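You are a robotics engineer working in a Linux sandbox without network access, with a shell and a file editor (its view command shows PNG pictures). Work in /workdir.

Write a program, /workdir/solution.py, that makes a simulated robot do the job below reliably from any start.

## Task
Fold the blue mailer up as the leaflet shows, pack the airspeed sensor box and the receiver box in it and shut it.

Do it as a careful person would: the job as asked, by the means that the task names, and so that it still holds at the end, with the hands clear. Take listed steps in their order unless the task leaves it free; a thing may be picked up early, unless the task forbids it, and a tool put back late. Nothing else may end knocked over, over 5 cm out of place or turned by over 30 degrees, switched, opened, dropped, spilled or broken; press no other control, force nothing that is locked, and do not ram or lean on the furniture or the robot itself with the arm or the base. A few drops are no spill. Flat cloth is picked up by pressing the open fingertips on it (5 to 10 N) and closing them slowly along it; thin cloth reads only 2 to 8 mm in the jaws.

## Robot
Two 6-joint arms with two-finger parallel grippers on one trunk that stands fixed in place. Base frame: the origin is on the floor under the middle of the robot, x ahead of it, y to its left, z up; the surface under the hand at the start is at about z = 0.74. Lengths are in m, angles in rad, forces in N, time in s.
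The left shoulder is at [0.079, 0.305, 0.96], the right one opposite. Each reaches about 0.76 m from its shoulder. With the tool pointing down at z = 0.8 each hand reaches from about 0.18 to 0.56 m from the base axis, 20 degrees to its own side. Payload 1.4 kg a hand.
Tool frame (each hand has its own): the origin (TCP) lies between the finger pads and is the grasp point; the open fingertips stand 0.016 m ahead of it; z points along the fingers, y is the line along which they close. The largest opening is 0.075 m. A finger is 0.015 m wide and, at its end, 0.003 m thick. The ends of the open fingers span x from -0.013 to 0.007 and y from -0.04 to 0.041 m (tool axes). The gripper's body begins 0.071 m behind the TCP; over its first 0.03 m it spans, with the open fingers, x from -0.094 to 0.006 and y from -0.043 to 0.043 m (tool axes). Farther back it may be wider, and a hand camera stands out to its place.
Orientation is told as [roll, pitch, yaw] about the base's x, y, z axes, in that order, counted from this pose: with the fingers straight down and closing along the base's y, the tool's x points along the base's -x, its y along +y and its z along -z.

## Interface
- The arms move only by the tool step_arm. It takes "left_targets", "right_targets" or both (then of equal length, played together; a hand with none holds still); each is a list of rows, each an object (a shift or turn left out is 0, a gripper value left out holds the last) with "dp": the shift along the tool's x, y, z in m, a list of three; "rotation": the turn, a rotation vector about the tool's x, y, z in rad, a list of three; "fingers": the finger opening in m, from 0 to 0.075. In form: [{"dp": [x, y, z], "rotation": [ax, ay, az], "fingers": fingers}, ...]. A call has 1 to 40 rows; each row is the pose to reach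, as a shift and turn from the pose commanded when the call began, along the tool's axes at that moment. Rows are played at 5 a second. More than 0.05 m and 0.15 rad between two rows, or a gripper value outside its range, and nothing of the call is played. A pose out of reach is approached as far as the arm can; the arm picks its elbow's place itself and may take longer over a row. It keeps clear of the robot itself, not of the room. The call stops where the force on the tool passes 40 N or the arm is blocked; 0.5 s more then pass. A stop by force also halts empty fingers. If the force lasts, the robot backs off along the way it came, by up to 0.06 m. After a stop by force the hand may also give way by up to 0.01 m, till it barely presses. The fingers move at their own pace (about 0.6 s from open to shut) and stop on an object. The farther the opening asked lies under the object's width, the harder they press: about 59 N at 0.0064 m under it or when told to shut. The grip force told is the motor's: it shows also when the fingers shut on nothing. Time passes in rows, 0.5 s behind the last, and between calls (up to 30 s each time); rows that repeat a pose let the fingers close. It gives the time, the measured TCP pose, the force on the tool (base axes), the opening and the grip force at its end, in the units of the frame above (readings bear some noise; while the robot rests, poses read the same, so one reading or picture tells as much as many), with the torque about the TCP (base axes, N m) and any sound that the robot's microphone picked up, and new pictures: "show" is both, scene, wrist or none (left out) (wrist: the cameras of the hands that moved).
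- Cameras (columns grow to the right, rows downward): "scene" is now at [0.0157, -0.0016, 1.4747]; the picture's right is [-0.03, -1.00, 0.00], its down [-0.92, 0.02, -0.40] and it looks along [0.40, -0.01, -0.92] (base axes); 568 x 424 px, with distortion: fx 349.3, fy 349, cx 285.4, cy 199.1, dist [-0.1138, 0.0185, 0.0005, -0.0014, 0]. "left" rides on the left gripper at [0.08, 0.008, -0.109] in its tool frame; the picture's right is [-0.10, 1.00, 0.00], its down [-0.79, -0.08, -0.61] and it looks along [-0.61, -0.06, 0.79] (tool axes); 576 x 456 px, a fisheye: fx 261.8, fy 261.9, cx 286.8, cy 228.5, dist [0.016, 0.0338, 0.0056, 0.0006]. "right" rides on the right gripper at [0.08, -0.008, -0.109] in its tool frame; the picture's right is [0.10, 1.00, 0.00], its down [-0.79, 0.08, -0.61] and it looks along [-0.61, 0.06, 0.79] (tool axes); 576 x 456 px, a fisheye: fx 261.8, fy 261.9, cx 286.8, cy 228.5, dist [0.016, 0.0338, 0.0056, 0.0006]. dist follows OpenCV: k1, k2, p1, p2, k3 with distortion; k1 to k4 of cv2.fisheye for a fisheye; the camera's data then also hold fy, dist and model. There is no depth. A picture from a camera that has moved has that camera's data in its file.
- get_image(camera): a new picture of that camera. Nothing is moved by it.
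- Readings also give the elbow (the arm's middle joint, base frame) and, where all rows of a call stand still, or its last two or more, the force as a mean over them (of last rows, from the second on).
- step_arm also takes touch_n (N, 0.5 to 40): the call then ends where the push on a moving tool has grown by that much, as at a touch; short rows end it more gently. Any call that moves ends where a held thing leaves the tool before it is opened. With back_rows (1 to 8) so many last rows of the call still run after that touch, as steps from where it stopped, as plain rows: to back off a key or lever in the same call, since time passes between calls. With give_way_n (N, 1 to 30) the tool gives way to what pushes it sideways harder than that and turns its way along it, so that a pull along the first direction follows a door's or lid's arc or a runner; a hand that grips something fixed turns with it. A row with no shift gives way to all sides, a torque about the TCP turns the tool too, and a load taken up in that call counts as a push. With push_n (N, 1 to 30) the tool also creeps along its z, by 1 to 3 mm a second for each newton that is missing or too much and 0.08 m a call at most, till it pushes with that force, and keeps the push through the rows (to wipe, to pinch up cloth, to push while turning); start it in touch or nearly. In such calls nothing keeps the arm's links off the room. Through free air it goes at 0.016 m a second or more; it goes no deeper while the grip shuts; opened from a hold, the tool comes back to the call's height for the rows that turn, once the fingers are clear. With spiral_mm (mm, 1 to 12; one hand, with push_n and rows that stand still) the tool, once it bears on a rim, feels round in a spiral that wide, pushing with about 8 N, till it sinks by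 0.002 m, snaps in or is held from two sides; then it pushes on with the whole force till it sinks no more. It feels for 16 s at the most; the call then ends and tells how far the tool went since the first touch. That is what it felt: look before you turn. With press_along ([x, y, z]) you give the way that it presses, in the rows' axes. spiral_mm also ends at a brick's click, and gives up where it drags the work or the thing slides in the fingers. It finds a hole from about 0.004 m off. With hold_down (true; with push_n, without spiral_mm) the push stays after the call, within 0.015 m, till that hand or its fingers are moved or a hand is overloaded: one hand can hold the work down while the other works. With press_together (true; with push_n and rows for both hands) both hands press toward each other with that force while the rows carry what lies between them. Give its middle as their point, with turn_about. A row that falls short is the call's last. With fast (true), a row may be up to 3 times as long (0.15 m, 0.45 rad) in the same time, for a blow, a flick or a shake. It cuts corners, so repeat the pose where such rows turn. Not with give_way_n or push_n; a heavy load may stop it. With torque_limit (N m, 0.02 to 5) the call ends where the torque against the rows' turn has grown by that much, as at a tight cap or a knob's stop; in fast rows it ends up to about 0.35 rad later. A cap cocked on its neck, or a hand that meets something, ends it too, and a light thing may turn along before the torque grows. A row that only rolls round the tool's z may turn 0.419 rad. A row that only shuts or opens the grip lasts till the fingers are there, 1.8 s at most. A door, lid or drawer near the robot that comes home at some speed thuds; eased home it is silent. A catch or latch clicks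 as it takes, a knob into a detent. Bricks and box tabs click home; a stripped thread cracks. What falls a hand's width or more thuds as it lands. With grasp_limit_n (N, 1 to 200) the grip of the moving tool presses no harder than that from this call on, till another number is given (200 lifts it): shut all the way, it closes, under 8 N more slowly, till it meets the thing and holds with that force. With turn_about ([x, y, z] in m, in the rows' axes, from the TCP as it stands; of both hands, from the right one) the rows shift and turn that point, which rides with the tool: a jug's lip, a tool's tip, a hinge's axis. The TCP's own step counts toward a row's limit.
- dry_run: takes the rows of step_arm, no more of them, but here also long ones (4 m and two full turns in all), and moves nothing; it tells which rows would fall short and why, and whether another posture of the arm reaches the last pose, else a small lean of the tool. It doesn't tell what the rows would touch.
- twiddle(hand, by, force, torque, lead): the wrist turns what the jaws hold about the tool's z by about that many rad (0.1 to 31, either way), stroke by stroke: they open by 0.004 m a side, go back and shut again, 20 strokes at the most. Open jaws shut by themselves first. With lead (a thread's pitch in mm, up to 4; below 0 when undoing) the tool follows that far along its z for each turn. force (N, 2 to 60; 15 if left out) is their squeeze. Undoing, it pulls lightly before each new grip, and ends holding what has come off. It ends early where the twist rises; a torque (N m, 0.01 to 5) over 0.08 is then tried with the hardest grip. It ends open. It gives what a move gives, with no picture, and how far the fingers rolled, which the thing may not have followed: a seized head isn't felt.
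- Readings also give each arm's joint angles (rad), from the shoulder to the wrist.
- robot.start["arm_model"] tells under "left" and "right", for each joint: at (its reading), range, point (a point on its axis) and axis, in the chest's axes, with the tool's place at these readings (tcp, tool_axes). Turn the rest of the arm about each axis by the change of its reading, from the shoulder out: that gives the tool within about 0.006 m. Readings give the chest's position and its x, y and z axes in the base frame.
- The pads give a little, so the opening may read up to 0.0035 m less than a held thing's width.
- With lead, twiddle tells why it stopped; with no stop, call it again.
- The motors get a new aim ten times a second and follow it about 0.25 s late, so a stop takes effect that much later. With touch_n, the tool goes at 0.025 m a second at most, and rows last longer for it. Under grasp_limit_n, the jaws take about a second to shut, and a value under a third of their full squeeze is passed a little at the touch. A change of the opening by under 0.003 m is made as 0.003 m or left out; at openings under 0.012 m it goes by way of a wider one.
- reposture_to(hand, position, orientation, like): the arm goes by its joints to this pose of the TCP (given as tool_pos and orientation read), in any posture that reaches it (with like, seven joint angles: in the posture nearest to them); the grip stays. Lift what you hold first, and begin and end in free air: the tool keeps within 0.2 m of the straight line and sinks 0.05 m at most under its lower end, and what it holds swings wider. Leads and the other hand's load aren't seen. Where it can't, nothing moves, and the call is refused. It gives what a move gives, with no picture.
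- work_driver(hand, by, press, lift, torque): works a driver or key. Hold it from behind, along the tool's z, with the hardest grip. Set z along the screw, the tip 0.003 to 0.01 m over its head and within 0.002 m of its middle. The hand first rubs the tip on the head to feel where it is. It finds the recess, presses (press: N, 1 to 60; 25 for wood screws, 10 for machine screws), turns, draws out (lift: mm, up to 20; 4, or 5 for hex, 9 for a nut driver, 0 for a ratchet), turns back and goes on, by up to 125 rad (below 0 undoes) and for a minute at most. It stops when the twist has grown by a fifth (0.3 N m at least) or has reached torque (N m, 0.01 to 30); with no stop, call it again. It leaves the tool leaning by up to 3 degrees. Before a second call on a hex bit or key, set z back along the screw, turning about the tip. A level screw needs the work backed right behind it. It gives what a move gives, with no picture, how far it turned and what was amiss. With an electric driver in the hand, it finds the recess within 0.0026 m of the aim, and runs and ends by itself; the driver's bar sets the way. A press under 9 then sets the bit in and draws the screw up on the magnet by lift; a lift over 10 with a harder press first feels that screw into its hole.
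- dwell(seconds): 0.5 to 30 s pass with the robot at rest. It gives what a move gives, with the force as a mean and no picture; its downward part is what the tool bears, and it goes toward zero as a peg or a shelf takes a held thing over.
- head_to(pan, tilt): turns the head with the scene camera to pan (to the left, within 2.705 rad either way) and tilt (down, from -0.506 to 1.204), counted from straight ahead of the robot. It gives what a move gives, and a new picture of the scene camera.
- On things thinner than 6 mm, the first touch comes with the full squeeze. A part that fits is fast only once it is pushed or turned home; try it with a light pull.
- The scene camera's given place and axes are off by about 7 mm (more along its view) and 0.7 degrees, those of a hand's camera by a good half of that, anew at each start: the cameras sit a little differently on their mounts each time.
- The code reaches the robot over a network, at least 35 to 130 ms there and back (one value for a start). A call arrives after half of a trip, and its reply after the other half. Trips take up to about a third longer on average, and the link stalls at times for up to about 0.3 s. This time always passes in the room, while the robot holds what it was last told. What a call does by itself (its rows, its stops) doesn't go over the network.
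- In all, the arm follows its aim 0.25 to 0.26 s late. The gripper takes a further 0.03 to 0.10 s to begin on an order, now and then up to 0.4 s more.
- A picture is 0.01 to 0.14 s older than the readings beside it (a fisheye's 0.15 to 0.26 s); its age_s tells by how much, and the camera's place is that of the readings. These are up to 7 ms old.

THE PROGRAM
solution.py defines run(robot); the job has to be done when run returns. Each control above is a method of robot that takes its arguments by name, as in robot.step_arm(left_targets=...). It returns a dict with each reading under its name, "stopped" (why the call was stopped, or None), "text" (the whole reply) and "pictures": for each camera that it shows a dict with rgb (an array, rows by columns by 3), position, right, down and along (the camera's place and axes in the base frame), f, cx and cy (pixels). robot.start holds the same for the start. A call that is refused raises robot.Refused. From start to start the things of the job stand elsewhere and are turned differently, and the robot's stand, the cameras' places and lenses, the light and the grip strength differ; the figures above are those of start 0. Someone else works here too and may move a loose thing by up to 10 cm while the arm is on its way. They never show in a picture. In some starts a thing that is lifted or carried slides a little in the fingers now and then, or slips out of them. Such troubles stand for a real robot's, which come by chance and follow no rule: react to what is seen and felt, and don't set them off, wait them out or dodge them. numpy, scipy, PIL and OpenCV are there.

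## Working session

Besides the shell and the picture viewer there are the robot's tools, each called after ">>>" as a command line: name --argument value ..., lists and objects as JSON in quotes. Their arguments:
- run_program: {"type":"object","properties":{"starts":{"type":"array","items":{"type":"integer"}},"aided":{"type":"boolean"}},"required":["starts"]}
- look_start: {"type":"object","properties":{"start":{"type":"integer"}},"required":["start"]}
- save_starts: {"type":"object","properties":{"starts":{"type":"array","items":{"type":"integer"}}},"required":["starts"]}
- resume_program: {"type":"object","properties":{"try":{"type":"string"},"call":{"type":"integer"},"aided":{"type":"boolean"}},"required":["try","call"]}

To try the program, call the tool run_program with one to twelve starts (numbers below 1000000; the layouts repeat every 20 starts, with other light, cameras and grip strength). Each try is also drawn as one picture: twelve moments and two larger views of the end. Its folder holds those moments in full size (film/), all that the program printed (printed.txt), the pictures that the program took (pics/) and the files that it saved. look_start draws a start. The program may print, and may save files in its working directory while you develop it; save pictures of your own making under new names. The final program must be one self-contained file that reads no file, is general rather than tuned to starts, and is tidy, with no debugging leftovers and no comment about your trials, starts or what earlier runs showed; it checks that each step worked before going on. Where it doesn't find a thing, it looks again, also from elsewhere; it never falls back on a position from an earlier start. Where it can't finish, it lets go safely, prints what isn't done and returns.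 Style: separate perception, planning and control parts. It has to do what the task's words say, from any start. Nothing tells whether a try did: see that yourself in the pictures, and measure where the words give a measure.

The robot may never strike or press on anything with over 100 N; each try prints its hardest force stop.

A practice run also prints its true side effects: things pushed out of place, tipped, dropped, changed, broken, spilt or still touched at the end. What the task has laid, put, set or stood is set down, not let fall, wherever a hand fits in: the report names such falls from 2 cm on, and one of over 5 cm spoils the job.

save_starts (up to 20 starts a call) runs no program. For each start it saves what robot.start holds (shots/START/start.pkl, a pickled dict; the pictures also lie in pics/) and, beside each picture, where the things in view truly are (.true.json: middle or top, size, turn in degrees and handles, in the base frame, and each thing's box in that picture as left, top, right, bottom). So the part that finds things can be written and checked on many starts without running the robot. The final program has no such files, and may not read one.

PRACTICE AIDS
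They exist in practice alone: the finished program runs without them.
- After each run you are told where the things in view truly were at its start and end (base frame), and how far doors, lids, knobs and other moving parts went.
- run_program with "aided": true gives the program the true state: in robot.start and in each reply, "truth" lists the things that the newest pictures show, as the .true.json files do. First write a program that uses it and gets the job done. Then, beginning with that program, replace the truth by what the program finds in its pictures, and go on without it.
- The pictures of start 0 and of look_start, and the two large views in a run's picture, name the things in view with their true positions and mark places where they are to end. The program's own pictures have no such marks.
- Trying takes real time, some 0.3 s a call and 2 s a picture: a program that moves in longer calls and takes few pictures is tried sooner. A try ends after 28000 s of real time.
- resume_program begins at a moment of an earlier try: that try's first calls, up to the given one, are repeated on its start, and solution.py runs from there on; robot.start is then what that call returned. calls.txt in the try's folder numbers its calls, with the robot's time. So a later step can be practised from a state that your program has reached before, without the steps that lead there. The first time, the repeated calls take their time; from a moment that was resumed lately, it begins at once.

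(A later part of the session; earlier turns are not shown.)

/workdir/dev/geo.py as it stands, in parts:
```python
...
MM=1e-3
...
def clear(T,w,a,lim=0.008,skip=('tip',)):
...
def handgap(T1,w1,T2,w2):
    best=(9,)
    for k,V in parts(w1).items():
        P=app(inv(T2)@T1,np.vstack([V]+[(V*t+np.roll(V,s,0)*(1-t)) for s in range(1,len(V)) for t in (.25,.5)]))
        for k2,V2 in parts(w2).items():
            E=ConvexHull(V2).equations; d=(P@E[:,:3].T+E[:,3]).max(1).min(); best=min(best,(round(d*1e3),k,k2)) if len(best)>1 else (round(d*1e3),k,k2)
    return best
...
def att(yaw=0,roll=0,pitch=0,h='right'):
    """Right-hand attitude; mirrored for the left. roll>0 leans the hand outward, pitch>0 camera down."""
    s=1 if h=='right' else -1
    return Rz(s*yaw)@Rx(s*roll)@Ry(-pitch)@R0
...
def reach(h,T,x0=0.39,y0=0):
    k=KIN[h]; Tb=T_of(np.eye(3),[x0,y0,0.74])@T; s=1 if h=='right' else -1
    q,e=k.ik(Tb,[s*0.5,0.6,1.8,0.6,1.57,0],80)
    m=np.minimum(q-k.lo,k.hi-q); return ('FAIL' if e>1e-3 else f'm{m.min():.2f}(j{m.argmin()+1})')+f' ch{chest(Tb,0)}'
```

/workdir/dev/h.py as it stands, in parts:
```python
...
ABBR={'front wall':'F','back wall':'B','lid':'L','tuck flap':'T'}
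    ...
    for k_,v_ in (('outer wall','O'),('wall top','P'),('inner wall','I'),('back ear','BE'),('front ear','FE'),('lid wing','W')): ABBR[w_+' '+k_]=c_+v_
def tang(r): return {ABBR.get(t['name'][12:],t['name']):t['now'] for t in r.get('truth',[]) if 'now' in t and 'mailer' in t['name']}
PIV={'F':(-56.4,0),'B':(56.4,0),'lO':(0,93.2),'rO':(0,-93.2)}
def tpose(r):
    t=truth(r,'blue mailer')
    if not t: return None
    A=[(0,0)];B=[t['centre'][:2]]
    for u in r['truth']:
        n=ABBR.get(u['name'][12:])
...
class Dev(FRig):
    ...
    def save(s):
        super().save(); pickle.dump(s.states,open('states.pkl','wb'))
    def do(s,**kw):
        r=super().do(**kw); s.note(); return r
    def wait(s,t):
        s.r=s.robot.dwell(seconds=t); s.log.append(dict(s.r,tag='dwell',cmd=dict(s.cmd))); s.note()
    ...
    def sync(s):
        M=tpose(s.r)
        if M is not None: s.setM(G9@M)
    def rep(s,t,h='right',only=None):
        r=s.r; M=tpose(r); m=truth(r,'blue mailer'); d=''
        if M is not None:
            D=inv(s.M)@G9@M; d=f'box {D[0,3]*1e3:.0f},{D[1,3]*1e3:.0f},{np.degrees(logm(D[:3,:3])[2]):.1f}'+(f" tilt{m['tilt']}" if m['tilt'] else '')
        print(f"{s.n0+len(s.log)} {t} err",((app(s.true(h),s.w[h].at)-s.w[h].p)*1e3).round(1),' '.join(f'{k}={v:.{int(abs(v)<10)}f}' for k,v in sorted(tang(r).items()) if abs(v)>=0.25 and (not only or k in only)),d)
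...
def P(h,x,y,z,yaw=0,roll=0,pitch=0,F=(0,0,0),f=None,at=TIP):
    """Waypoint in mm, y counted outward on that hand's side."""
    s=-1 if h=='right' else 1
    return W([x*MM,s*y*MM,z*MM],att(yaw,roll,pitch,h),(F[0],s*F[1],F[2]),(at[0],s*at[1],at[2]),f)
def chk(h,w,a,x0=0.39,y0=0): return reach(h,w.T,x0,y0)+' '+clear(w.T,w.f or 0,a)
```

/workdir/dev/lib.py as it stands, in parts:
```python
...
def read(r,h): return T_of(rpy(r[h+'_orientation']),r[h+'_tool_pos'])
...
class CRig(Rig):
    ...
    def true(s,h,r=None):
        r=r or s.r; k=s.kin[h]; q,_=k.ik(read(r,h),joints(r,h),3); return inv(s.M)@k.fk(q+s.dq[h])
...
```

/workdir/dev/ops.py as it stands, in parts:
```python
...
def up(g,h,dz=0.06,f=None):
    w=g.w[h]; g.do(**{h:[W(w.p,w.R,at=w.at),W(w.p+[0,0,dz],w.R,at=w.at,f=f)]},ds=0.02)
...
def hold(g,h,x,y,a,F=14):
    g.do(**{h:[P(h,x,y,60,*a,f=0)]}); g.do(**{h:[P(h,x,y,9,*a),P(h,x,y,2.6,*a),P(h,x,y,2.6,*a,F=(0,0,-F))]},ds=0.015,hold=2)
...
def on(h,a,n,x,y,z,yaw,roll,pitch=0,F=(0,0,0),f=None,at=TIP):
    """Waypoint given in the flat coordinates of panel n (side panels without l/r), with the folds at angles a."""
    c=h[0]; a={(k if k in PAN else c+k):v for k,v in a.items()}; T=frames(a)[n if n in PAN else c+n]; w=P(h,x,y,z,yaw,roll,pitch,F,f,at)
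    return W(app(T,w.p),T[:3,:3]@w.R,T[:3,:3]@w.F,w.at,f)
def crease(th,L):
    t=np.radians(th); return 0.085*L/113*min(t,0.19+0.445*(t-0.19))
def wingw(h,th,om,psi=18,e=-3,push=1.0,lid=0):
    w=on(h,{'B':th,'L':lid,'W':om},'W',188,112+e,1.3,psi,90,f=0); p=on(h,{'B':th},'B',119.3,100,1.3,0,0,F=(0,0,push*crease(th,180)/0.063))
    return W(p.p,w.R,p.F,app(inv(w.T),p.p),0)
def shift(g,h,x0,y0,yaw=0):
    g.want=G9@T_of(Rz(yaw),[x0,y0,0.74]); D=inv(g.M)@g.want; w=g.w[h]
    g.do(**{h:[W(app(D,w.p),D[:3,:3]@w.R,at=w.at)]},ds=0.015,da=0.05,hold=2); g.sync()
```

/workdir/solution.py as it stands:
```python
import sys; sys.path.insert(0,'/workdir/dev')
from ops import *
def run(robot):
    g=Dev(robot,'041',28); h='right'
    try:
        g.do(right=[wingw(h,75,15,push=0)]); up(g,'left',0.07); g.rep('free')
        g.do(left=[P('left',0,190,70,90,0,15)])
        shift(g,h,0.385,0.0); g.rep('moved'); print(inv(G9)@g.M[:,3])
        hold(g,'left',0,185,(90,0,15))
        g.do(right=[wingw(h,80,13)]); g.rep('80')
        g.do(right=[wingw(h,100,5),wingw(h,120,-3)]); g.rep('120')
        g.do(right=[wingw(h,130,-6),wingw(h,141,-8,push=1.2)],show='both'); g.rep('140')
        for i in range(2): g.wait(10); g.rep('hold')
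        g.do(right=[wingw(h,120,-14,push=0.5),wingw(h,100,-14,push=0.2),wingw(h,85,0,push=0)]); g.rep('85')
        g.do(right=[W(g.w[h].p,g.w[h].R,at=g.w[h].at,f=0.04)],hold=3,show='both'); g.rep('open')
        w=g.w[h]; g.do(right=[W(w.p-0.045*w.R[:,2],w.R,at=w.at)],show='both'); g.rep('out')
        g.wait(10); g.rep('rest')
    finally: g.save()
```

```bash
cd /workdir; cat > tmp/t.py <<'E'
import sys; sys.path.insert(0,'/workdir/dev')
from ops import *
for a in ((0,15,0),(0,20,10),(-30,15,0),(0,10,0)):
  for y in (150,185):
    w=P('left',0,y,2.6,*a,f=0); print(a,y,reach('left',w.T,0.38,0),[clear(w.T,0,{'B':b},0.02) for b in (100,120,140)])
E
python tmp/t.py
sed -i "s/g.do(\*\*{h:\[W(app(D,w.p),D\[:3,:3\]@w.R,at=w.at)\]},ds=0.015,da=0.05,hold=2); g.sync()/g.do(**{h:[W(w.p,w.R,(0,0,-2),at=w.at),W(app(D,w.p),D[:3,:3]@w.R,(2,0,-2),at=w.at)]},ds=0.015,da=0.05,hold=2); g.sync()/" dev/ops.py
sed -i "s/P('left',0,190,70,90,0,15)/P('left',0,190,70,0,15,0)/; s/hold(g,'left',0,185,(90,0,15))/hold(g,'left',0,185,(0,15,0)); g.rep('held'); g.sync()/; s/g.do(left=\[P('left',0,190,70,0,15,0)\])/g.do(left=[P('left',0,190,70,90,0,15),P('left',100,200,70,0,15,0)])/" solution.py; python dev/mock.py
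```

```text
(0, 15, 0) 150 m1.04(j4) ch98 ['body/lW:-2 fin-/lBE:5 fin+/lP:9 fin-/lP:9 motor/lW:10', 'body/lW:-6 fin-/lBE:5 root-/lW:8 fin+/lP:9 fin-/lP:9', 'fin-/lBE:6 fin+/lP:9 fin-/lP:9 fin+/lI:10 fin+/lO:10']
(0, 15, 0) 185 m1.03(j4) ch98 ['fin+/lI:9 fin-/lI:9 fin+/lP:20', 'fin+/lI:9 fin-/lI:9 fin+/lP:20', 'fin+/lI:9 fin-/lI:9 fin+/lP:20']
(0, 20, 10) 150 m0.94(j3) ch78 ['body/lW:6 fin+/lP:7 fin-/lP:8 fin+/lO:8 fin-/lO:8', 'body/lW:2 fin+/lP:7 fin-/lP:8 fin+/lO:8 fin-/lO:8', 'fin+/lP:7 fin-/lP:8 fin+/lO:8 fin-/lO:8 fin+/lI:9']
(0, 20, 10) 185 m0.91(j3) ch78 ['fin+/lI:7 fin-/lI:8 fin+/lP:19 fin-/lP:19', 'fin+/lI:7 fin-/lI:8 fin+/lP:19 fin-/lP:19', 'fin+/lI:7 fin-/lI:8 fin+/lP:19 fin-/lP:19']
(-30, 15, 0) 150 m0.98(j3) ch86 ['fin+/lP:9 fin+/lI:9 fin+/lO:9 fin-/lP:9 fin-/lO:9', 'body/lW:-1 root-/lW:6 fin+/lP:9 fin+/lI:9 fin+/lO:9', 'fin+/lP:9 fin+/lI:9 fin+/lO:9 fin-/lP:9 fin-/lO:9']
(-30, 15, 0) 185 m0.95(j3) ch86 ['fin+/lI:9 fin-/lI:9 fin+/lP:16 fin-/lP:16 fin+/lO:18', 'fin+/lI:9 fin-/lI:9 fin+/lP:16 fin-/lP:16 fin+/lO:18', 'fin+/lI:9 fin-/lI:9 fin+/lP:16 fin-/lP:16 fin+/lO:18']
(0, 10, 0) 150 m0.99(j4) ch98 ['body/lW:-11 motor/lW:3 fin-/lBE:3 root-/lW:7 root-/lBE:9', 'body/lW:-8 fin-/lBE:2 root-/lW:3 fin+/lP:10 fin-/lP:10', 'fin-/lBE:3 fin+/lBE:10 fin+/lP:10 fin-/lP:10 fin+/lI:11']
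(0, 10, 0) 185 m1.00(j4) ch98 ['fin+/lI:10 fin-/lI:10', 'fin+/lI:10 fin-/lI:10', 'fin+/lI:10 fin-/lI:10']
mock ok 15 calls 116 s
```

>>> resume_program --try "041_start9" --call 28 --aided true

```text
start 9: the program crashed; ended at 103 s after 11 calls; force stops 0; side effects: spares right dust is still touched; spares left inner is still touched; picture: runs/043_start9/film.png
truly, at the start (base frame, m): blue mailer middle [0.315, -0.036, 0.741], turned -68.0 degrees; airspeed sensor box middle [0.467, 0.218, 0.749], turned -48.0 degrees; blue mailer inside top [0.319, -0.035, 0.743], turned -68.0 degrees; receiver box middle [0.572, -0.236, 0.749], turned -75.0 degrees; carbon tube middle [0.367, 0.462, 0.759], turned 0.0 degrees; spruce stringer middle [0.367, 0.422, 0.758], turned 0.0 degrees; leading edge strip middle [0.367, 0.375, 0.765], turned 0.0 degrees; battery pack middle [0.357, -0.465, 0.75], turned -86.0 degrees; strip holder middle [0.367, 0.38, 0.75], turned -90.0 degrees; trailing edge strip middle [0.367, 0.312, 0.76], turned 0.0 degrees; clamp bar middle [0.337, -0.615, 0.746], turned -90.0 degrees; autopilot middle [0.462, -0.465, 0.748], turned -180.0 degrees; satellite antenna middle [0.552, -0.465, 0.773], turned -90.0 degrees; peg strip middle [0.337, -0.765, 0.749], turned -90.0 degrees; blue mailer right inner wall middle [0.387, -0.217, 0.741], turned to 0.0 degrees (shut 90.0, open 0.0); antenna holder middle [0.552, -0.465, 0.75], turned -90.0 degrees
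truly, at the end (base frame, m): blue mailer middle [0.37, -0.01, 0.742], turned -88.0 degrees; airspeed sensor box middle [0.467, 0.218, 0.749], turned -48.0 degrees; blue mailer inside top [0.374, -0.01, 0.744], turned -88.0 degrees; receiver box middle [0.577, -0.218, 0.749], turned -75.0 degrees; blue mailer left inner wall middle [0.362, 0.184, 0.741], turned to 0.9 degrees (shut 90.0, open 0.0); blue mailer right lid wing middle [0.344, -0.117, 0.822], turned to -7.1 degrees (shut 90.0, open 0.0); blue mailer left wall top middle [0.363, 0.15, 0.742], turned to 0.8 degrees (shut 90.0, open 0.0); blue mailer left outer wall middle [0.365, 0.115, 0.743], turned to -2.4 degrees (shut 90.0, open 0.0); blue mailer left back ear middle [0.401, 0.106, 0.765], turned to -3.6 degrees (shut 90.0, open 0.0); blue mailer right front ear middle [0.288, -0.128, 0.742], turned to 1.3 degrees (shut 90.0, open 0.0); blue mailer right outer wall middle [0.375, -0.135, 0.742], turned to 0.9 degrees (shut 90.0, open 0.0); blue mailer right back ear middle [0.41, -0.123, 0.763], turned to -3.6 degrees (shut 90.0, open 0.0); blue mailer left lid wing middle [0.334, 0.093, 0.822], turned to 0.1 degrees (shut 90.0, open 0.0); blue mailer right wall top middle [0.377, -0.169, 0.742], turned to 0.0 degrees (shut 90.0, open 0.0); blue mailer left front ear middle [0.279, 0.102, 0.745], turned to 0.4 degrees (shut 90.0, open 0.0); blue mailer lid middle [0.338, -0.012, 0.821], turned to 3.1 degrees (shut 90.0, open 0.0)
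truly, parts that move: blue mailer right inner wall turns from 90 (shut) to 0 (open) degrees: 0 at the start, 0 to 0 on the way, 0 at the end; blue mailer right lid wing turns from 90 (shut) to 0 (open) degrees: 15.9 at the start, -7.2 to 19.2 on the way, -7.1 at the end; blue mailer left outer wall turns from 90 (shut) to 0 (open) degrees: 0.2 at the start, -4.7 to 0.4 on the way, -2.4 at the end; blue mailer left back ear turns from 90 (shut) to 0 (open) degrees: 0.1 at the start, -3.6 to 0.1 on the way, -3.6 at the end; blue mailer back wall turns from 90 (shut) to 0 (open) degrees: 68.7 at the start, 61.8 to 68.7 on the way, 61.8 at the end; blue mailer left wall top turns from 90 (shut) to 0 (open) degrees: -0 at the start, -0.1 to 1.3 on the way, 0.8 at the end; blue mailer left front ear turns from 90 (shut) to 0 (open) degrees: 0.2 at the start, 0.2 to 0.4 on the way, 0.4 at the end; blue mailer right back ear turns from 90 (shut) to 0 (open) degrees: 0.1 at the start, -3.6 to 0.1 on the way, -3.6 at the end
30 free err [ 1.  -1.  -2.8] B=66 F=1.0 L=8.0 rW=16 box -3,0,-0.6 tilt1
32 moved err [ 2.5 -5.2 -3.2] B=62 L=12 lO=0.4 rW=19 box -0,0,-0.0 tilt2
[ 0.3729 -0.0093  0.74    1.    ]
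34 held err [ 2.1 -5.9 -3.5] L=12 lFE=0.3 lI=1.2 lO=-1.8 lP=0.7 rW=19 box -1,-1,-0.3
35 80 err [-3.1 -0.5 -3.5] L=8.2 lFE=0.3 lO=0.4 rW=12 box -7,0,-1.9
36 120 err [-5.3 -1.   1.5] L=9.3 lFE=0.4 lI=2.2 lO=-4.7 lP=1.3 rO=1.3 rW=-3.5 box -7,0,-1.8 tilt1
37 140 err [-7.5  1.2  0.6] L=3.7 lBE=-1.5 lFE=0.4 lI=1.6 lO=-3.4 lP=1.0 rBE=-2.4 rFE=1.3 rO=0.9 rW=-7.2 box -2,0,-0.3 tilt1
38 hold err [-7.8  1.4  0.3] L=3.3 lBE=-3.3 lFE=0.4 lI=1.2 lO=-2.8 lP=0.9 rBE=-3.3 rFE=1.3 rO=0.9 rW=-7.2 box -2,0,-0.3 tilt1
39 hold err [-7.9  1.5  0.1] L=3.1 lBE=-3.6 lFE=0.4 lI=0.9 lO=-2.4 lP=0.8 rBE=-3.6 rFE=1.3 rO=0.9 rW=-7.1 box -2,0,-0.3 tilt1
Traceback (most recent call last):
  File "solution.py", line 14, in run
    g.do(right=[wingw(h,120,-14,push=0.5),wingw(h,100,-14,push=0.2),wingw(h,85,0,push=0)]); g.rep('85')
    ~~~~^^^^^^^^^^^^^^^^^^^^^^^^^^^^^^^^^^^^^^^^^^^^^^^^^^^^^^^^^^^^^^^^^^^^^^^^^^^^^^^^^^
  File "/workdir/dev/h.py", line 33, in do
    r=super().do(**kw); s.note(); return r
  File "/workdir/dev/lib.py", line 149, in do
    if e>1e-3 or k.margin(qc)<0.01: raise RuntimeError(f'unreachable {h} {q} {w.p}')
                                    ^^^^^^^^^^^^^^^^^^^^^^^^^^^^^^^^^^^^^^^^^^^^^^^^
RuntimeError: unreachable right [ 0.1089  0.4047  2.1316  0.6169  0.3928 -2.136 ] [ 0.025  -0.1     0.0558]
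```

```bash
cd /workdir; python - <<'E'
s=open('dev/h.py').read()
s=s.replace("def tang(r): return {ABBR.get(t['name'][12:],t['name']):t['now'] for t in r.get('truth',[]) if 'now' in t and 'mailer' in t['name']}",
'''def tang(r):
    T={ABBR.get(t['name'][12:],t['name']):t for t in r.get('truth',[]) if 'now' in t and 'mailer' in t['name']}; a={k:t['now'] for k,t in T.items()}; M=tpose(r)
    if M is not None:
        for n,s,kids in (('B',1,('L','lBE','rBE')),('F',-1,('lFE','rFE'))):
            v=[app(inv(M),T[k]['pivot']) for k in kids if k in T]
            if n not in a and v: a[n]=float(np.degrees(np.arctan2(v[0][2]-0.0013,s*v[0][0]-0.0564)).round())
    return a''')
open('dev/h.py','w').write(s)
E
cat >> dev/ops.py <<'E'
def frontw(h,th,r,strut,roll,pitch,f,y=60,e=0,push=1.0,up=0):
    p=on(h,{'F':th},'F',-56.4-r,y,0,0,0,F=(strut,0,push*crease(th,180)/(r*MM)))
    return W(p.p+[e*MM,0,0],att(90,roll,pitch,h),p.F+[0,0,up],(0.004*min(pitch/10,1),(f/2)*(1 if h=='right' else -1),0.012),f)
E
cat > tmp/t.py <<'E'
import sys; sys.path.insert(0,'/workdir/dev')
from ops import *
h='right'; H=P('left',22,58,2.6,90,-5,35,f=0); print(chk('left',H,{'B':82,'F':140},0.37))
for a in ((0,63,0,-5,0,.075),(30,63,0,-5,0,.075),(60,62,0,-6,10,.07),(80,52,0,-8,25,.05),(100,50,0,-10,32,.04),(120,50,0,-12,35,.03),(140,50,0,-12,35,.03)):
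    w=frontw(h,*a); print(a,chk(h,w,{'B':82,'F':a[0]},0.37),handgap(w.T,w.f,H.T,0))
E
python tmp/t.py
```

```text
m0.98(j3) ch166 body/lW:6 fin+/base:6 fin-/base:6 body/lBE:7
(0, 63, 0, -5, 0, 0.075) m1.05(j4) ch65  (17, 'root-', 'body')
(30, 63, 0, -5, 0, 0.075) m0.94(j4) ch73  (-2, 'root-', 'body')
(60, 62, 0, -6, 10, 0.07) m1.03(j4) ch92 fin+/F:8 (15, 'root-', 'body')
(80, 52, 0, -8, 25, 0.05) m0.84(j3) ch100 fin+/F:-0 (40, 'root-', 'fin+')
(100, 50, 0, -10, 32, 0.04) m0.76(j3) ch107 fin+/F:3 (47, 'root-', 'fin+')
(120, 50, 0, -12, 35, 0.03) m0.73(j3) ch113 fin+/F:5 (50, 'fin+', 'root-')
(140, 50, 0, -12, 35, 0.03) m0.78(j3) ch124 fin+/F:6 (47, 'root+', 'root-')
```

```bash
cd /workdir; cat >> dev/ops.py <<'E'
def touch(g,h,Q,F=8):
    g.do(**{h:[Q(12,30,0,0)]},hold=0); g.do(**{h:[Q(12,12,0,0),Q(9,4,0,0)]},hold=0)
    g.do(**{h:[Q(8,0,0,-2),Q(8,0,0,-2.5),Q(0,0,4,-2.5),Q(0,0,5,-2.5),Q(0,0,F,-4),Q(0,0,F,-4)]},hold=0)
    u=(Q(1,0,0,0).p-Q(0,0,0,0).p)*1e3; e=(app(g.true(h),g.w[h].at)-g.w[h].p)*1e3; return e@u,e[2]
E
cat > solution.py <<'E'
import sys; sys.path.insert(0,'/workdir/dev')
from ops import *
def run(robot):
    g=Dev(robot,'043',39); h='right'
    try:
        g.do(right=[wingw(h,120,-5,push=0.5),wingw(h,100,-5,push=0.2),wingw(h,85,-3,push=0)]); g.rep('85')
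        g.do(right=[W(g.w[h].p,g.w[h].R,at=g.w[h].at,f=0.04)],hold=3); g.rep('open')
        w=g.w[h]; g.do(right=[W(w.p-0.045*w.R[:,2],w.R,at=w.at)]); g.rep('out')
        g.do(right=[P(h,20,200,130,0,40,0),P(h,-20,180,120,60,0,15),P(h,-100,100,100,90,-5,10,f=0.075)],show='both'); g.rep('rest'); g.sync()
        up(g,'left',0.08); g.do(left=[P('left',-10,190,90,90,-10,35),P('left',10,58,90,90,-10,35)]); hold(g,'left',18,58,(90,-10,35),F=18); g.rep('held'); g.sync()
        Q=lambda d,z,a,b:P(h,-119.5-d,68,z,90,-5,6,F=(a,0,b),at=(0.003,-0.0375,0.012),f=0.075)
        d,z=touch(g,h,Q); g.rep(f'touch {d:.1f} {z:.1f}')
        F=lambda *a,**k:frontw(h,*a,y=68,e=-d,**k)
        g.do(right=[F(th,63,8,-5,6+th/5,0.075,up=2) for th in (7,14,22,30,38)],hold=0); g.rep('38')
        g.do(right=[F(50,62,6,-6,16,0.075,up=1),F(62,61,3,-6,20,0.07),F(80,54,0,-8,26,0.05)],hold=0); g.rep('80')
        g.do(right=[F(100,50,0,-10,32,0.04),F(120,50,0,-12,35,0.03)]); g.rep('120')
        g.do(right=[F(140,50,0,-12,35,0.03,push=1.2)],show='both'); g.rep('140')
        g.wait(20); g.rep('hold')
        g.do(right=[F(110,50,0,-12,35,0.03,push=0.3),F(80,50,0,-12,35,0.03,push=0),F(65,58,0,-12,35,0.03,push=0)]); up(g,h); g.wait(5); g.rep('rest')
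    finally: g.save()
E
python dev/mock.py
```

```text
mock ok 19 calls 165 s
```

>>> resume_program --try "043_start9" --call 39 --aided true

```text
start 9: the program ran to its end; ended at 168 s after 19 calls; force stops 0; side effects: spares is still touched; picture: runs/044_start9/film.png
truly, at the start (base frame, m): blue mailer middle [0.315, -0.036, 0.741], turned -68.0 degrees; airspeed sensor box middle [0.467, 0.218, 0.749], turned -48.0 degrees; blue mailer inside top [0.319, -0.035, 0.743], turned -68.0 degrees; receiver box middle [0.572, -0.236, 0.749], turned -75.0 degrees; carbon tube middle [0.367, 0.462, 0.759], turned 0.0 degrees; spruce stringer middle [0.367, 0.422, 0.758], turned 0.0 degrees; leading edge strip middle [0.367, 0.375, 0.765], turned 0.0 degrees; battery pack middle [0.357, -0.465, 0.75], turned -86.0 degrees; strip holder middle [0.367, 0.38, 0.75], turned -90.0 degrees; trailing edge strip middle [0.367, 0.312, 0.76], turned 0.0 degrees; clamp bar middle [0.337, -0.615, 0.746], turned -90.0 degrees; autopilot middle [0.462, -0.465, 0.748], turned -180.0 degrees; satellite antenna middle [0.552, -0.465, 0.773], turned -90.0 degrees; peg strip middle [0.337, -0.765, 0.749], turned -90.0 degrees; blue mailer right inner wall middle [0.387, -0.217, 0.741], turned to 0.0 degrees (shut 90.0, open 0.0); antenna holder middle [0.552, -0.465, 0.75], turned -90.0 degrees
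truly, at the end (base frame, m): blue mailer middle [0.385, -0.011, 0.741], turned -79.0 degrees; airspeed sensor box middle [0.467, 0.218, 0.749], turned -48.0 degrees; blue mailer inside top [0.389, -0.011, 0.743], turned -79.0 degrees; blue mailer left outer wall middle [0.361, 0.111, 0.742], turned to 0.0 degrees (shut 90.0, open 0.0); blue mailer left back ear middle [0.426, 0.114, 0.771], turned to -1.2 degrees (shut 90.0, open 0.0); blue mailer back wall middle [0.447, 0.001, 0.772], turned to 77.5 degrees (shut 90.0, open 0.0); blue mailer left wall top middle [0.355, 0.146, 0.742], turned to -0.1 degrees (shut 90.0, open 0.0); blue mailer left front ear middle [0.278, 0.085, 0.742], turned to 0.6 degrees (shut 90.0, open 0.0); blue mailer left lid wing middle [0.445, 0.107, 0.857], turned to 0.1 degrees (shut 90.0, open 0.0); blue mailer front wall middle [0.299, -0.028, 0.742], turned to 0.0 degrees (shut 90.0, open 0.0); blue mailer left inner wall middle [0.348, 0.179, 0.742], turned to 0.1 degrees (shut 90.0, open 0.0); blue mailer lid middle [0.465, 0.004, 0.857], turned to 0.9 degrees (shut 90.0, open 0.0); blue mailer right front ear middle [0.322, -0.141, 0.742], turned to 1.1 degrees (shut 90.0, open 0.0); blue mailer right outer wall middle [0.409, -0.134, 0.742], turned to 0.0 degrees (shut 90.0, open 0.0); blue mailer right lid wing middle [0.485, -0.099, 0.857], turned to -0.9 degrees (shut 90.0, open 0.0); blue mailer right wall top middle [0.415, -0.168, 0.742], turned to -0.0 degrees (shut 90.0, open 0.0)
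truly, parts that move: blue mailer right inner wall turns from 90 (shut) to 0 (open) degrees: 0 at the start, 0 to 0 on the way, -0 at the end; blue mailer right lid wing turns from 90 (shut) to 0 (open) degrees: 15.9 at the start, -7.2 to 19.2 on the way, -0.9 at the end; blue mailer left outer wall turns from 90 (shut) to 0 (open) degrees: 0.2 at the start, -4.7 to 0.8 on the way, 0 at the end; blue mailer left back ear turns from 90 (shut) to 0 (open) degrees: 0.1 at the start, -3.6 to 0.1 on the way, -1.2 at the end; blue mailer back wall turns from 90 (shut) to 0 (open) degrees: 68.7 at the start, 61.8 to 79.3 on the way, 77.5 at the end; blue mailer left wall top turns from 90 (shut) to 0 (open) degrees: -0 at the start, -0.2 to 1.3 on the way, -0.1 at the end; blue mailer left front ear turns from 90 (shut) to 0 (open) degrees: 0.2 at the start, 0.2 to 0.6 on the way, 0.6 at the end; blue mailer right back ear turns from 90 (shut) to 0 (open) degrees: 0.1 at the start, -3.6 to 0.1 on the way, -1.2 at the end
40 85 err [-3.7  1.9  0.6] B=84 F=1.0 L=1.1 lBE=-1.2 lFE=0.6 lO=0.8 rBE=-1.2 rO=0.8 rW=-3.1 box -2,0,-0.3 tilt1
41 open err [-2.2  1.4  0.7] B=79 F=1.0 L=1.1 lBE=-1.2 lFE=0.6 rBE=-1.2 rO=0.3 rW=-0.9 box -2,0,-0.3
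42 out err [-2.5 -0.1  0.4] B=79 F=1.0 L=1.1 lBE=-1.2 lFE=0.6 rBE=-1.2 rW=-0.9 box -3,1,-0.8
43 rest err [ 0.3 -0.2  0. ] B=79 F=1.2 lBE=-1.2 lFE=0.6 rFE=1.3 rO=0.3 rW=-0.9 box -2,0,-0.4
47 held err [ 0.2 -0.3 -0.2] B=79 F=1.2 L=1.1 lBE=-1.2 lFE=0.6 rFE=1.3 rO=0.3 box 0,0,0.1
50 touch -10.6 2.1 err [10.6 -1.9  2.1] B=78 L=1.0 lBE=-1.2 lFE=0.6 rFE=1.2 box 7,-1,3.8
51 38 err [42.2  9.3  5.1] B=78 L=0.9 lBE=-1.2 lFE=0.6 rBE=-1.2 rFE=1.1 box 15,-2,8.7
52 80 err [12.6  2.3  4.4] B=78 L=0.9 lBE=-1.2 lFE=0.6 rBE=-1.2 rFE=1.1 box 15,-2,8.7
53 120 err [13.5 -1.2  4.8] B=78 lBE=-1.2 lFE=0.6 rBE=-1.2 rFE=1.1 rW=-0.9 box 15,-2,8.7
54 140 err [ 6.3 -6.7 -2.3] B=78 lBE=-1.2 lFE=0.6 rBE=-1.2 rFE=1.1 rW=-0.9 box 15,-2,8.7
55 hold err [ 7.  -6.6 -2. ] B=78 lBE=-1.2 lFE=0.6 rBE=-1.2 rFE=1.1 rW=-0.9 box 15,-2,8.6
58 rest err [-0.9 -1.7 -3.6] B=78 L=0.9 lBE=-1.2 lFE=0.6 rFE=1.1 rW=-0.9 box 15,-2,8.6
```

```bash
cd /workdir; cat > tmp/t.py <<'E'
import sys; sys.path.insert(0,'/workdir/dev')
from ops import *
h='right'; H=P('left',22,25,2.6,90,-6,38,f=0); print(chk('left',H,{'B':78,'F':0},0.37),chk('left',H,{'B':78,'F':140},0.37))
for a in ((0,63,0,-5,10,.075,22),(30,63,0,-5,20,.075,22),(45,63,0,-6,26,.075,22),(60,62,0,-8,32,.06,22),(80,52,0,-10,35,.045,35),(100,50,0,-12,38,.03,50),(120,50,0,-14,38,.03,60),(140,50,0,-14,38,.03,65)):
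    w=frontw(h,*a); print(a,chk(h,w,{'B':78,'F':a[0]},0.37),handgap(w.T,w.f,H.T,0),handgap(H.T,0,w.T,w.f))
E
python tmp/t.py
```

```text
m1.01(j3) ch164 fin-/base:5 fin+/base:5 m1.01(j3) ch164 root-/F:4 fin-/base:5 fin+/base:5 fin-/F:5
(0, 63, 0, -5, 10, 0.075, 22) m1.06(j3) ch64  (-2, 'root-', 'body') (-1, 'body', 'root-')
(30, 63, 0, -5, 20, 0.075, 22) m0.94(j3) ch72 fin+/F:7 (-9, 'root-', 'body') (-10, 'body', 'root-')
(45, 63, 0, -6, 26, 0.075, 22) m0.88(j3) ch81 fin+/F:7 (-2, 'root-', 'body') (-1, 'body', 'fin-')
(60, 62, 0, -8, 32, 0.06, 22) m0.79(j3) ch83 fin+/F:5 (4, 'fin-', 'body') (6, 'body', 'fin-')
(80, 52, 0, -10, 35, 0.045, 35) m0.74(j3) ch93 fin+/F:0 (11, 'fin-', 'root-') (12, 'root-', 'fin-')
(100, 50, 0, -12, 38, 0.03, 50) m0.67(j3) ch98 fin+/F:3 (23, 'fin-', 'root-') (29, 'root-', 'fin-')
(120, 50, 0, -14, 38, 0.03, 60) m0.67(j3) ch108 fin+/F:5 (31, 'fin-', 'root+') (38, 'root-', 'fin+')
(140, 50, 0, -14, 38, 0.03, 65) m0.71(j3) ch119 fin+/F:5 (33, 'root+', 'root-') (36, 'root-', 'root+')
```

```bash
cd /workdir; cat > tmp/t.py <<'E'
import sys; sys.path.insert(0,'/workdir/dev')
from ops import *
h='right'; H=P('left',24,40,2.6,90,-6,38,f=0); print(chk('left',H,{'B':78,'F':0},0.37),chk('left',H,{'B':78,'F':140},0.37))
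for a in ((0,63,0,-8,12,.05,35),(30,63,0,-8,20,.05,35),(45,63,0,-8,26,.05,35),(60,62,0,-9,32,.045,35),(80,52,0,-10,35,.04,40),(100,50,0,-12,38,.03,50),(120,50,0,-14,38,.03,60),(140,50,0,-14,38,.03,60)):
    w=frontw(h,*a); print(a,chk(h,w,{'B':78,'F':a[0]},0.37),handgap(w.T,w.f,H.T,0))
E
python tmp/t.py
sed -i "s/def frontw(h,th,r,strut,roll,pitch,f,y=60,e=0,push=1.0,up=0):/def frontw(h,th,r,strut,roll,pitch,f,y=60,e=0,push=1.0,up=0):/; s/F=(strut,0,push\*crease(th,180)/F=(strut,-strut\/4,push*crease(th,180)/" dev/ops.py
cat > solution.py <<'E'
import sys; sys.path.insert(0,'/workdir/dev')
from ops import *
def run(robot):
    g=Dev(robot,'044',45); h='right'
    try:
        g.do(right=[P(h,-120,60,80,90,-8,12,f=0.05)])
        hold(g,'left',24,40,(90,-6,38),F=22); g.rep('held'); g.sync()
        Q=lambda d,z,a,b:P(h,-119.5-d,35,z,90,-8,12,F=(a,-a/4*(a>5),b),at=(0.004,-0.025,0.012),f=0.05)
        d,z=touch(g,h,Q); g.rep(f'touch {d:.1f} {z:.1f}')
        F=lambda *a,**k:frontw(h,*a,e=-d,**k)
        g.do(right=[F(th,63,8,-8,12+th/4,0.05,35,up=2) for th in (7,14,22,30,38)],hold=0); g.rep('38')
        g.do(right=[F(50,62,6,-8,27,0.05,35,up=1),F(62,61,3,-9,32,0.045,35),F(80,54,0,-10,35,0.04,40)],hold=0); g.rep('80')
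        g.do(right=[F(100,50,0,-12,38,0.03,50),F(120,50,0,-14,38,0.03)]); g.rep('120')
        g.do(right=[F(140,50,0,-14,38,0.03,push=1.2)],show='both'); g.rep('140')
        g.wait(20); g.rep('hold')
        g.do(right=[F(110,50,0,-14,38,0.03,push=0.3),F(80,50,0,-12,35,0.03,push=0),F(65,58,0,-12,35,0.03,push=0)]); up(g,h); g.wait(5); g.rep('rest')
    finally: g.save()
E
python dev/mock.py
```

```text
m0.98(j3) ch166 fin-/base:5 fin+/base:5 body/lBE:6 body/B:7 m0.98(j3) ch166 fin-/base:5 fin+/base:5 root-/F:6 body/lBE:6 fin-/F:7
(0, 63, 0, -8, 12, 0.05, 35) m0.90(j3) ch45 fin+/F:8 (30, 'root-', 'body')
(30, 63, 0, -8, 20, 0.05, 35) m0.82(j3) ch52 fin+/F:7 (19, 'root-', 'body')
(45, 63, 0, -8, 26, 0.05, 35) m0.77(j3) ch64 fin+/F:6 (18, 'root-', 'body')
(60, 62, 0, -9, 32, 0.045, 35) m0.72(j3) ch74 fin+/F:5 (26, 'fin-', 'body')
(80, 52, 0, -10, 35, 0.04, 40) m0.71(j3) ch90 fin+/F:0 (26, 'fin-', 'root-')
(100, 50, 0, -12, 38, 0.03, 50) m0.67(j3) ch98 fin+/F:3 (35, 'fin-', 'root+')
(120, 50, 0, -14, 38, 0.03, 60) m0.67(j3) ch108 fin+/F:5 (43, 'fin-', 'root+')
(140, 50, 0, -14, 38, 0.03, 60) m0.72(j3) ch119 fin+/F:6 (40, 'root+', 'root-')
mock ok 14 calls 166 s
```

>>> resume_program --try "044_start9" --call 45 --aided true

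```text
start 9: the program ran to its end; ended at 169 s after 14 calls; force stops 0; side effects: spares is still touched; picture: runs/045_start9/film.png
truly, at the start (base frame, m): blue mailer middle [0.315, -0.036, 0.741], turned -68.0 degrees; airspeed sensor box middle [0.467, 0.218, 0.749], turned -48.0 degrees; blue mailer inside top [0.319, -0.035, 0.743], turned -68.0 degrees; receiver box middle [0.572, -0.236, 0.749], turned -75.0 degrees; carbon tube middle [0.367, 0.462, 0.759], turned 0.0 degrees; spruce stringer middle [0.367, 0.422, 0.758], turned 0.0 degrees; leading edge strip middle [0.367, 0.375, 0.765], turned 0.0 degrees; battery pack middle [0.357, -0.465, 0.75], turned -86.0 degrees; strip holder middle [0.367, 0.38, 0.75], turned -90.0 degrees; trailing edge strip middle [0.367, 0.312, 0.76], turned 0.0 degrees; clamp bar middle [0.337, -0.615, 0.746], turned -90.0 degrees; autopilot middle [0.462, -0.465, 0.748], turned -180.0 degrees; satellite antenna middle [0.552, -0.465, 0.773], turned -90.0 degrees; peg strip middle [0.337, -0.765, 0.749], turned -90.0 degrees; blue mailer right inner wall middle [0.387, -0.217, 0.741], turned to 0.0 degrees (shut 90.0, open 0.0); antenna holder middle [0.552, -0.465, 0.75], turned -90.0 degrees
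truly, at the end (base frame, m): blue mailer middle [0.374, -0.01, 0.741], turned -86.0 degrees; airspeed sensor box middle [0.467, 0.218, 0.749], turned -48.0 degrees; blue mailer inside top [0.378, -0.01, 0.743], turned -86.0 degrees; receiver box middle [0.577, -0.218, 0.749], turned -75.0 degrees; blue mailer back wall middle [0.437, -0.006, 0.772], turned to 77.7 degrees (shut 90.0, open 0.0); blue mailer left back ear middle [0.429, 0.109, 0.771], turned to -1.2 degrees (shut 90.0, open 0.0); blue mailer left outer wall middle [0.365, 0.114, 0.742], turned to 0.1 degrees (shut 90.0, open 0.0); blue mailer left wall top middle [0.363, 0.149, 0.742], turned to -0.1 degrees (shut 90.0, open 0.0); blue mailer front wall middle [0.287, -0.017, 0.742], turned to 0.6 degrees (shut 90.0, open 0.0); blue mailer lid middle [0.455, -0.004, 0.857], turned to 1.0 degrees (shut 90.0, open 0.0); blue mailer left lid wing middle [0.447, 0.101, 0.857], turned to 0.1 degrees (shut 90.0, open 0.0); blue mailer left front ear middle [0.279, 0.098, 0.742], turned to 0.6 degrees (shut 90.0, open 0.0); blue mailer right front ear middle [0.296, -0.131, 0.742], turned to 1.2 degrees (shut 90.0, open 0.0); blue mailer left inner wall middle [0.36, 0.183, 0.742], turned to 0.1 degrees (shut 90.0, open 0.0); blue mailer right outer wall middle [0.384, -0.135, 0.742], turned to 0.1 degrees (shut 90.0, open 0.0); blue mailer right lid wing middle [0.463, -0.109, 0.857], turned to -0.9 degrees (shut 90.0, open 0.0)
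truly, parts that move: blue mailer right inner wall turns from 90 (shut) to 0 (open) degrees: 0 at the start, 0 to 0 on the way, 0 at the end; blue mailer left inner wall turns from 90 (shut) to 0 (open) degrees: 0.9 at the start, 0.1 to 0.9 on the way, 0.1 at the end; blue mailer right lid wing turns from 90 (shut) to 0 (open) degrees: -7.1 at the start, -7.1 to -0.9 on the way, -0.9 at the end; blue mailer left wall top turns from 90 (shut) to 0 (open) degrees: 0.8 at the start, -0.2 to 0.8 on the way, -0.1 at the end; blue mailer left outer wall turns from 90 (shut) to 0 (open) degrees: -2.4 at the start, -2.4 to 0.8 on the way, 0.1 at the end; blue mailer left back ear turns from 90 (shut) to 0 (open) degrees: -3.6 at the start, -3.6 to -1.2 on the way, -1.2 at the end; blue mailer right front ear turns from 90 (shut) to 0 (open) degrees: 1.3 at the start, 1.2 to 1.3 on the way, 1.2 at the end; blue mailer right outer wall turns from 90 (shut) to 0 (open) degrees: 0.9 at the start, 0.1 to 0.9 on the way, 0.1 at the end
48 held err [-2.6 -1.3  0.6] B=78 F=1.2 L=1.1 lBE=-1.2 lFE=0.6 rBE=-1.2 rFE=1.3 rO=0.3 box 0,0,0.1
51 touch -1.7 2.8 err [1.7 0.5 2.8] B=78 F=1.2 L=1.1 lBE=-1.2 lFE=0.6 rFE=1.2 box 1,-0,0.4
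52 38 err [43.9 18.6 14.4] B=78 F=0.6 L=1.0 lBE=-1.2 lFE=0.6 rBE=-1.2 rFE=1.2 box 4,-0,1.8
53 80 err [13.2  2.1  4.6] B=78 F=0.6 L=1.0 lBE=-1.2 lFE=0.6 rBE=-1.2 rFE=1.2 rW=-0.9 box 4,-0,1.8
54 120 err [12.6 -2.2  5.9] B=78 F=0.6 L=1.0 lBE=-1.2 rBE=-1.2 rFE=1.2 rW=-0.9 box 4,-0,1.8
55 140 err [ 6.6 -6.9 -0.2] B=78 F=0.6 L=1.0 lBE=-1.2 rBE=-1.2 rFE=1.2 rW=-0.9 box 4,-0,1.8
56 hold err [ 7.  -6.6 -0. ] B=78 F=0.6 L=1.0 lBE=-1.2 rBE=-1.2 rFE=1.2 rW=-0.9 box 4,-0,1.8
59 rest err [-2.2 -2.5 -1.2] B=78 F=0.6 L=1.0 lBE=-1.2 lFE=0.6 rFE=1.2 rW=-0.9 box 4,-0,1.8
```

```bash
cd /workdir; ls; ls dev; wc -l dev/*.py; ls runs | tail -5
```

```text
dev
pics
runs
shots
solution.py
start0
tmp
__pycache__
cam.py
geo.py
gripview.py
h.py
kcal.py
lib.py
mock.py
mos.py
ops.py
opt.py
outl.py
stiff.py
tips.py
   24 dev/cam.py
   94 dev/geo.py
   20 dev/gripview.py
   58 dev/h.py
   30 dev/kcal.py
  156 dev/lib.py
   32 dev/mock.py
   10 dev/mos.py
   64 dev/ops.py
   37 dev/opt.py
   47 dev/outl.py
   25 dev/stiff.py
   13 dev/tips.py
  610 total
041_start9
042_start9
043_start9
044_start9
045_start9
```

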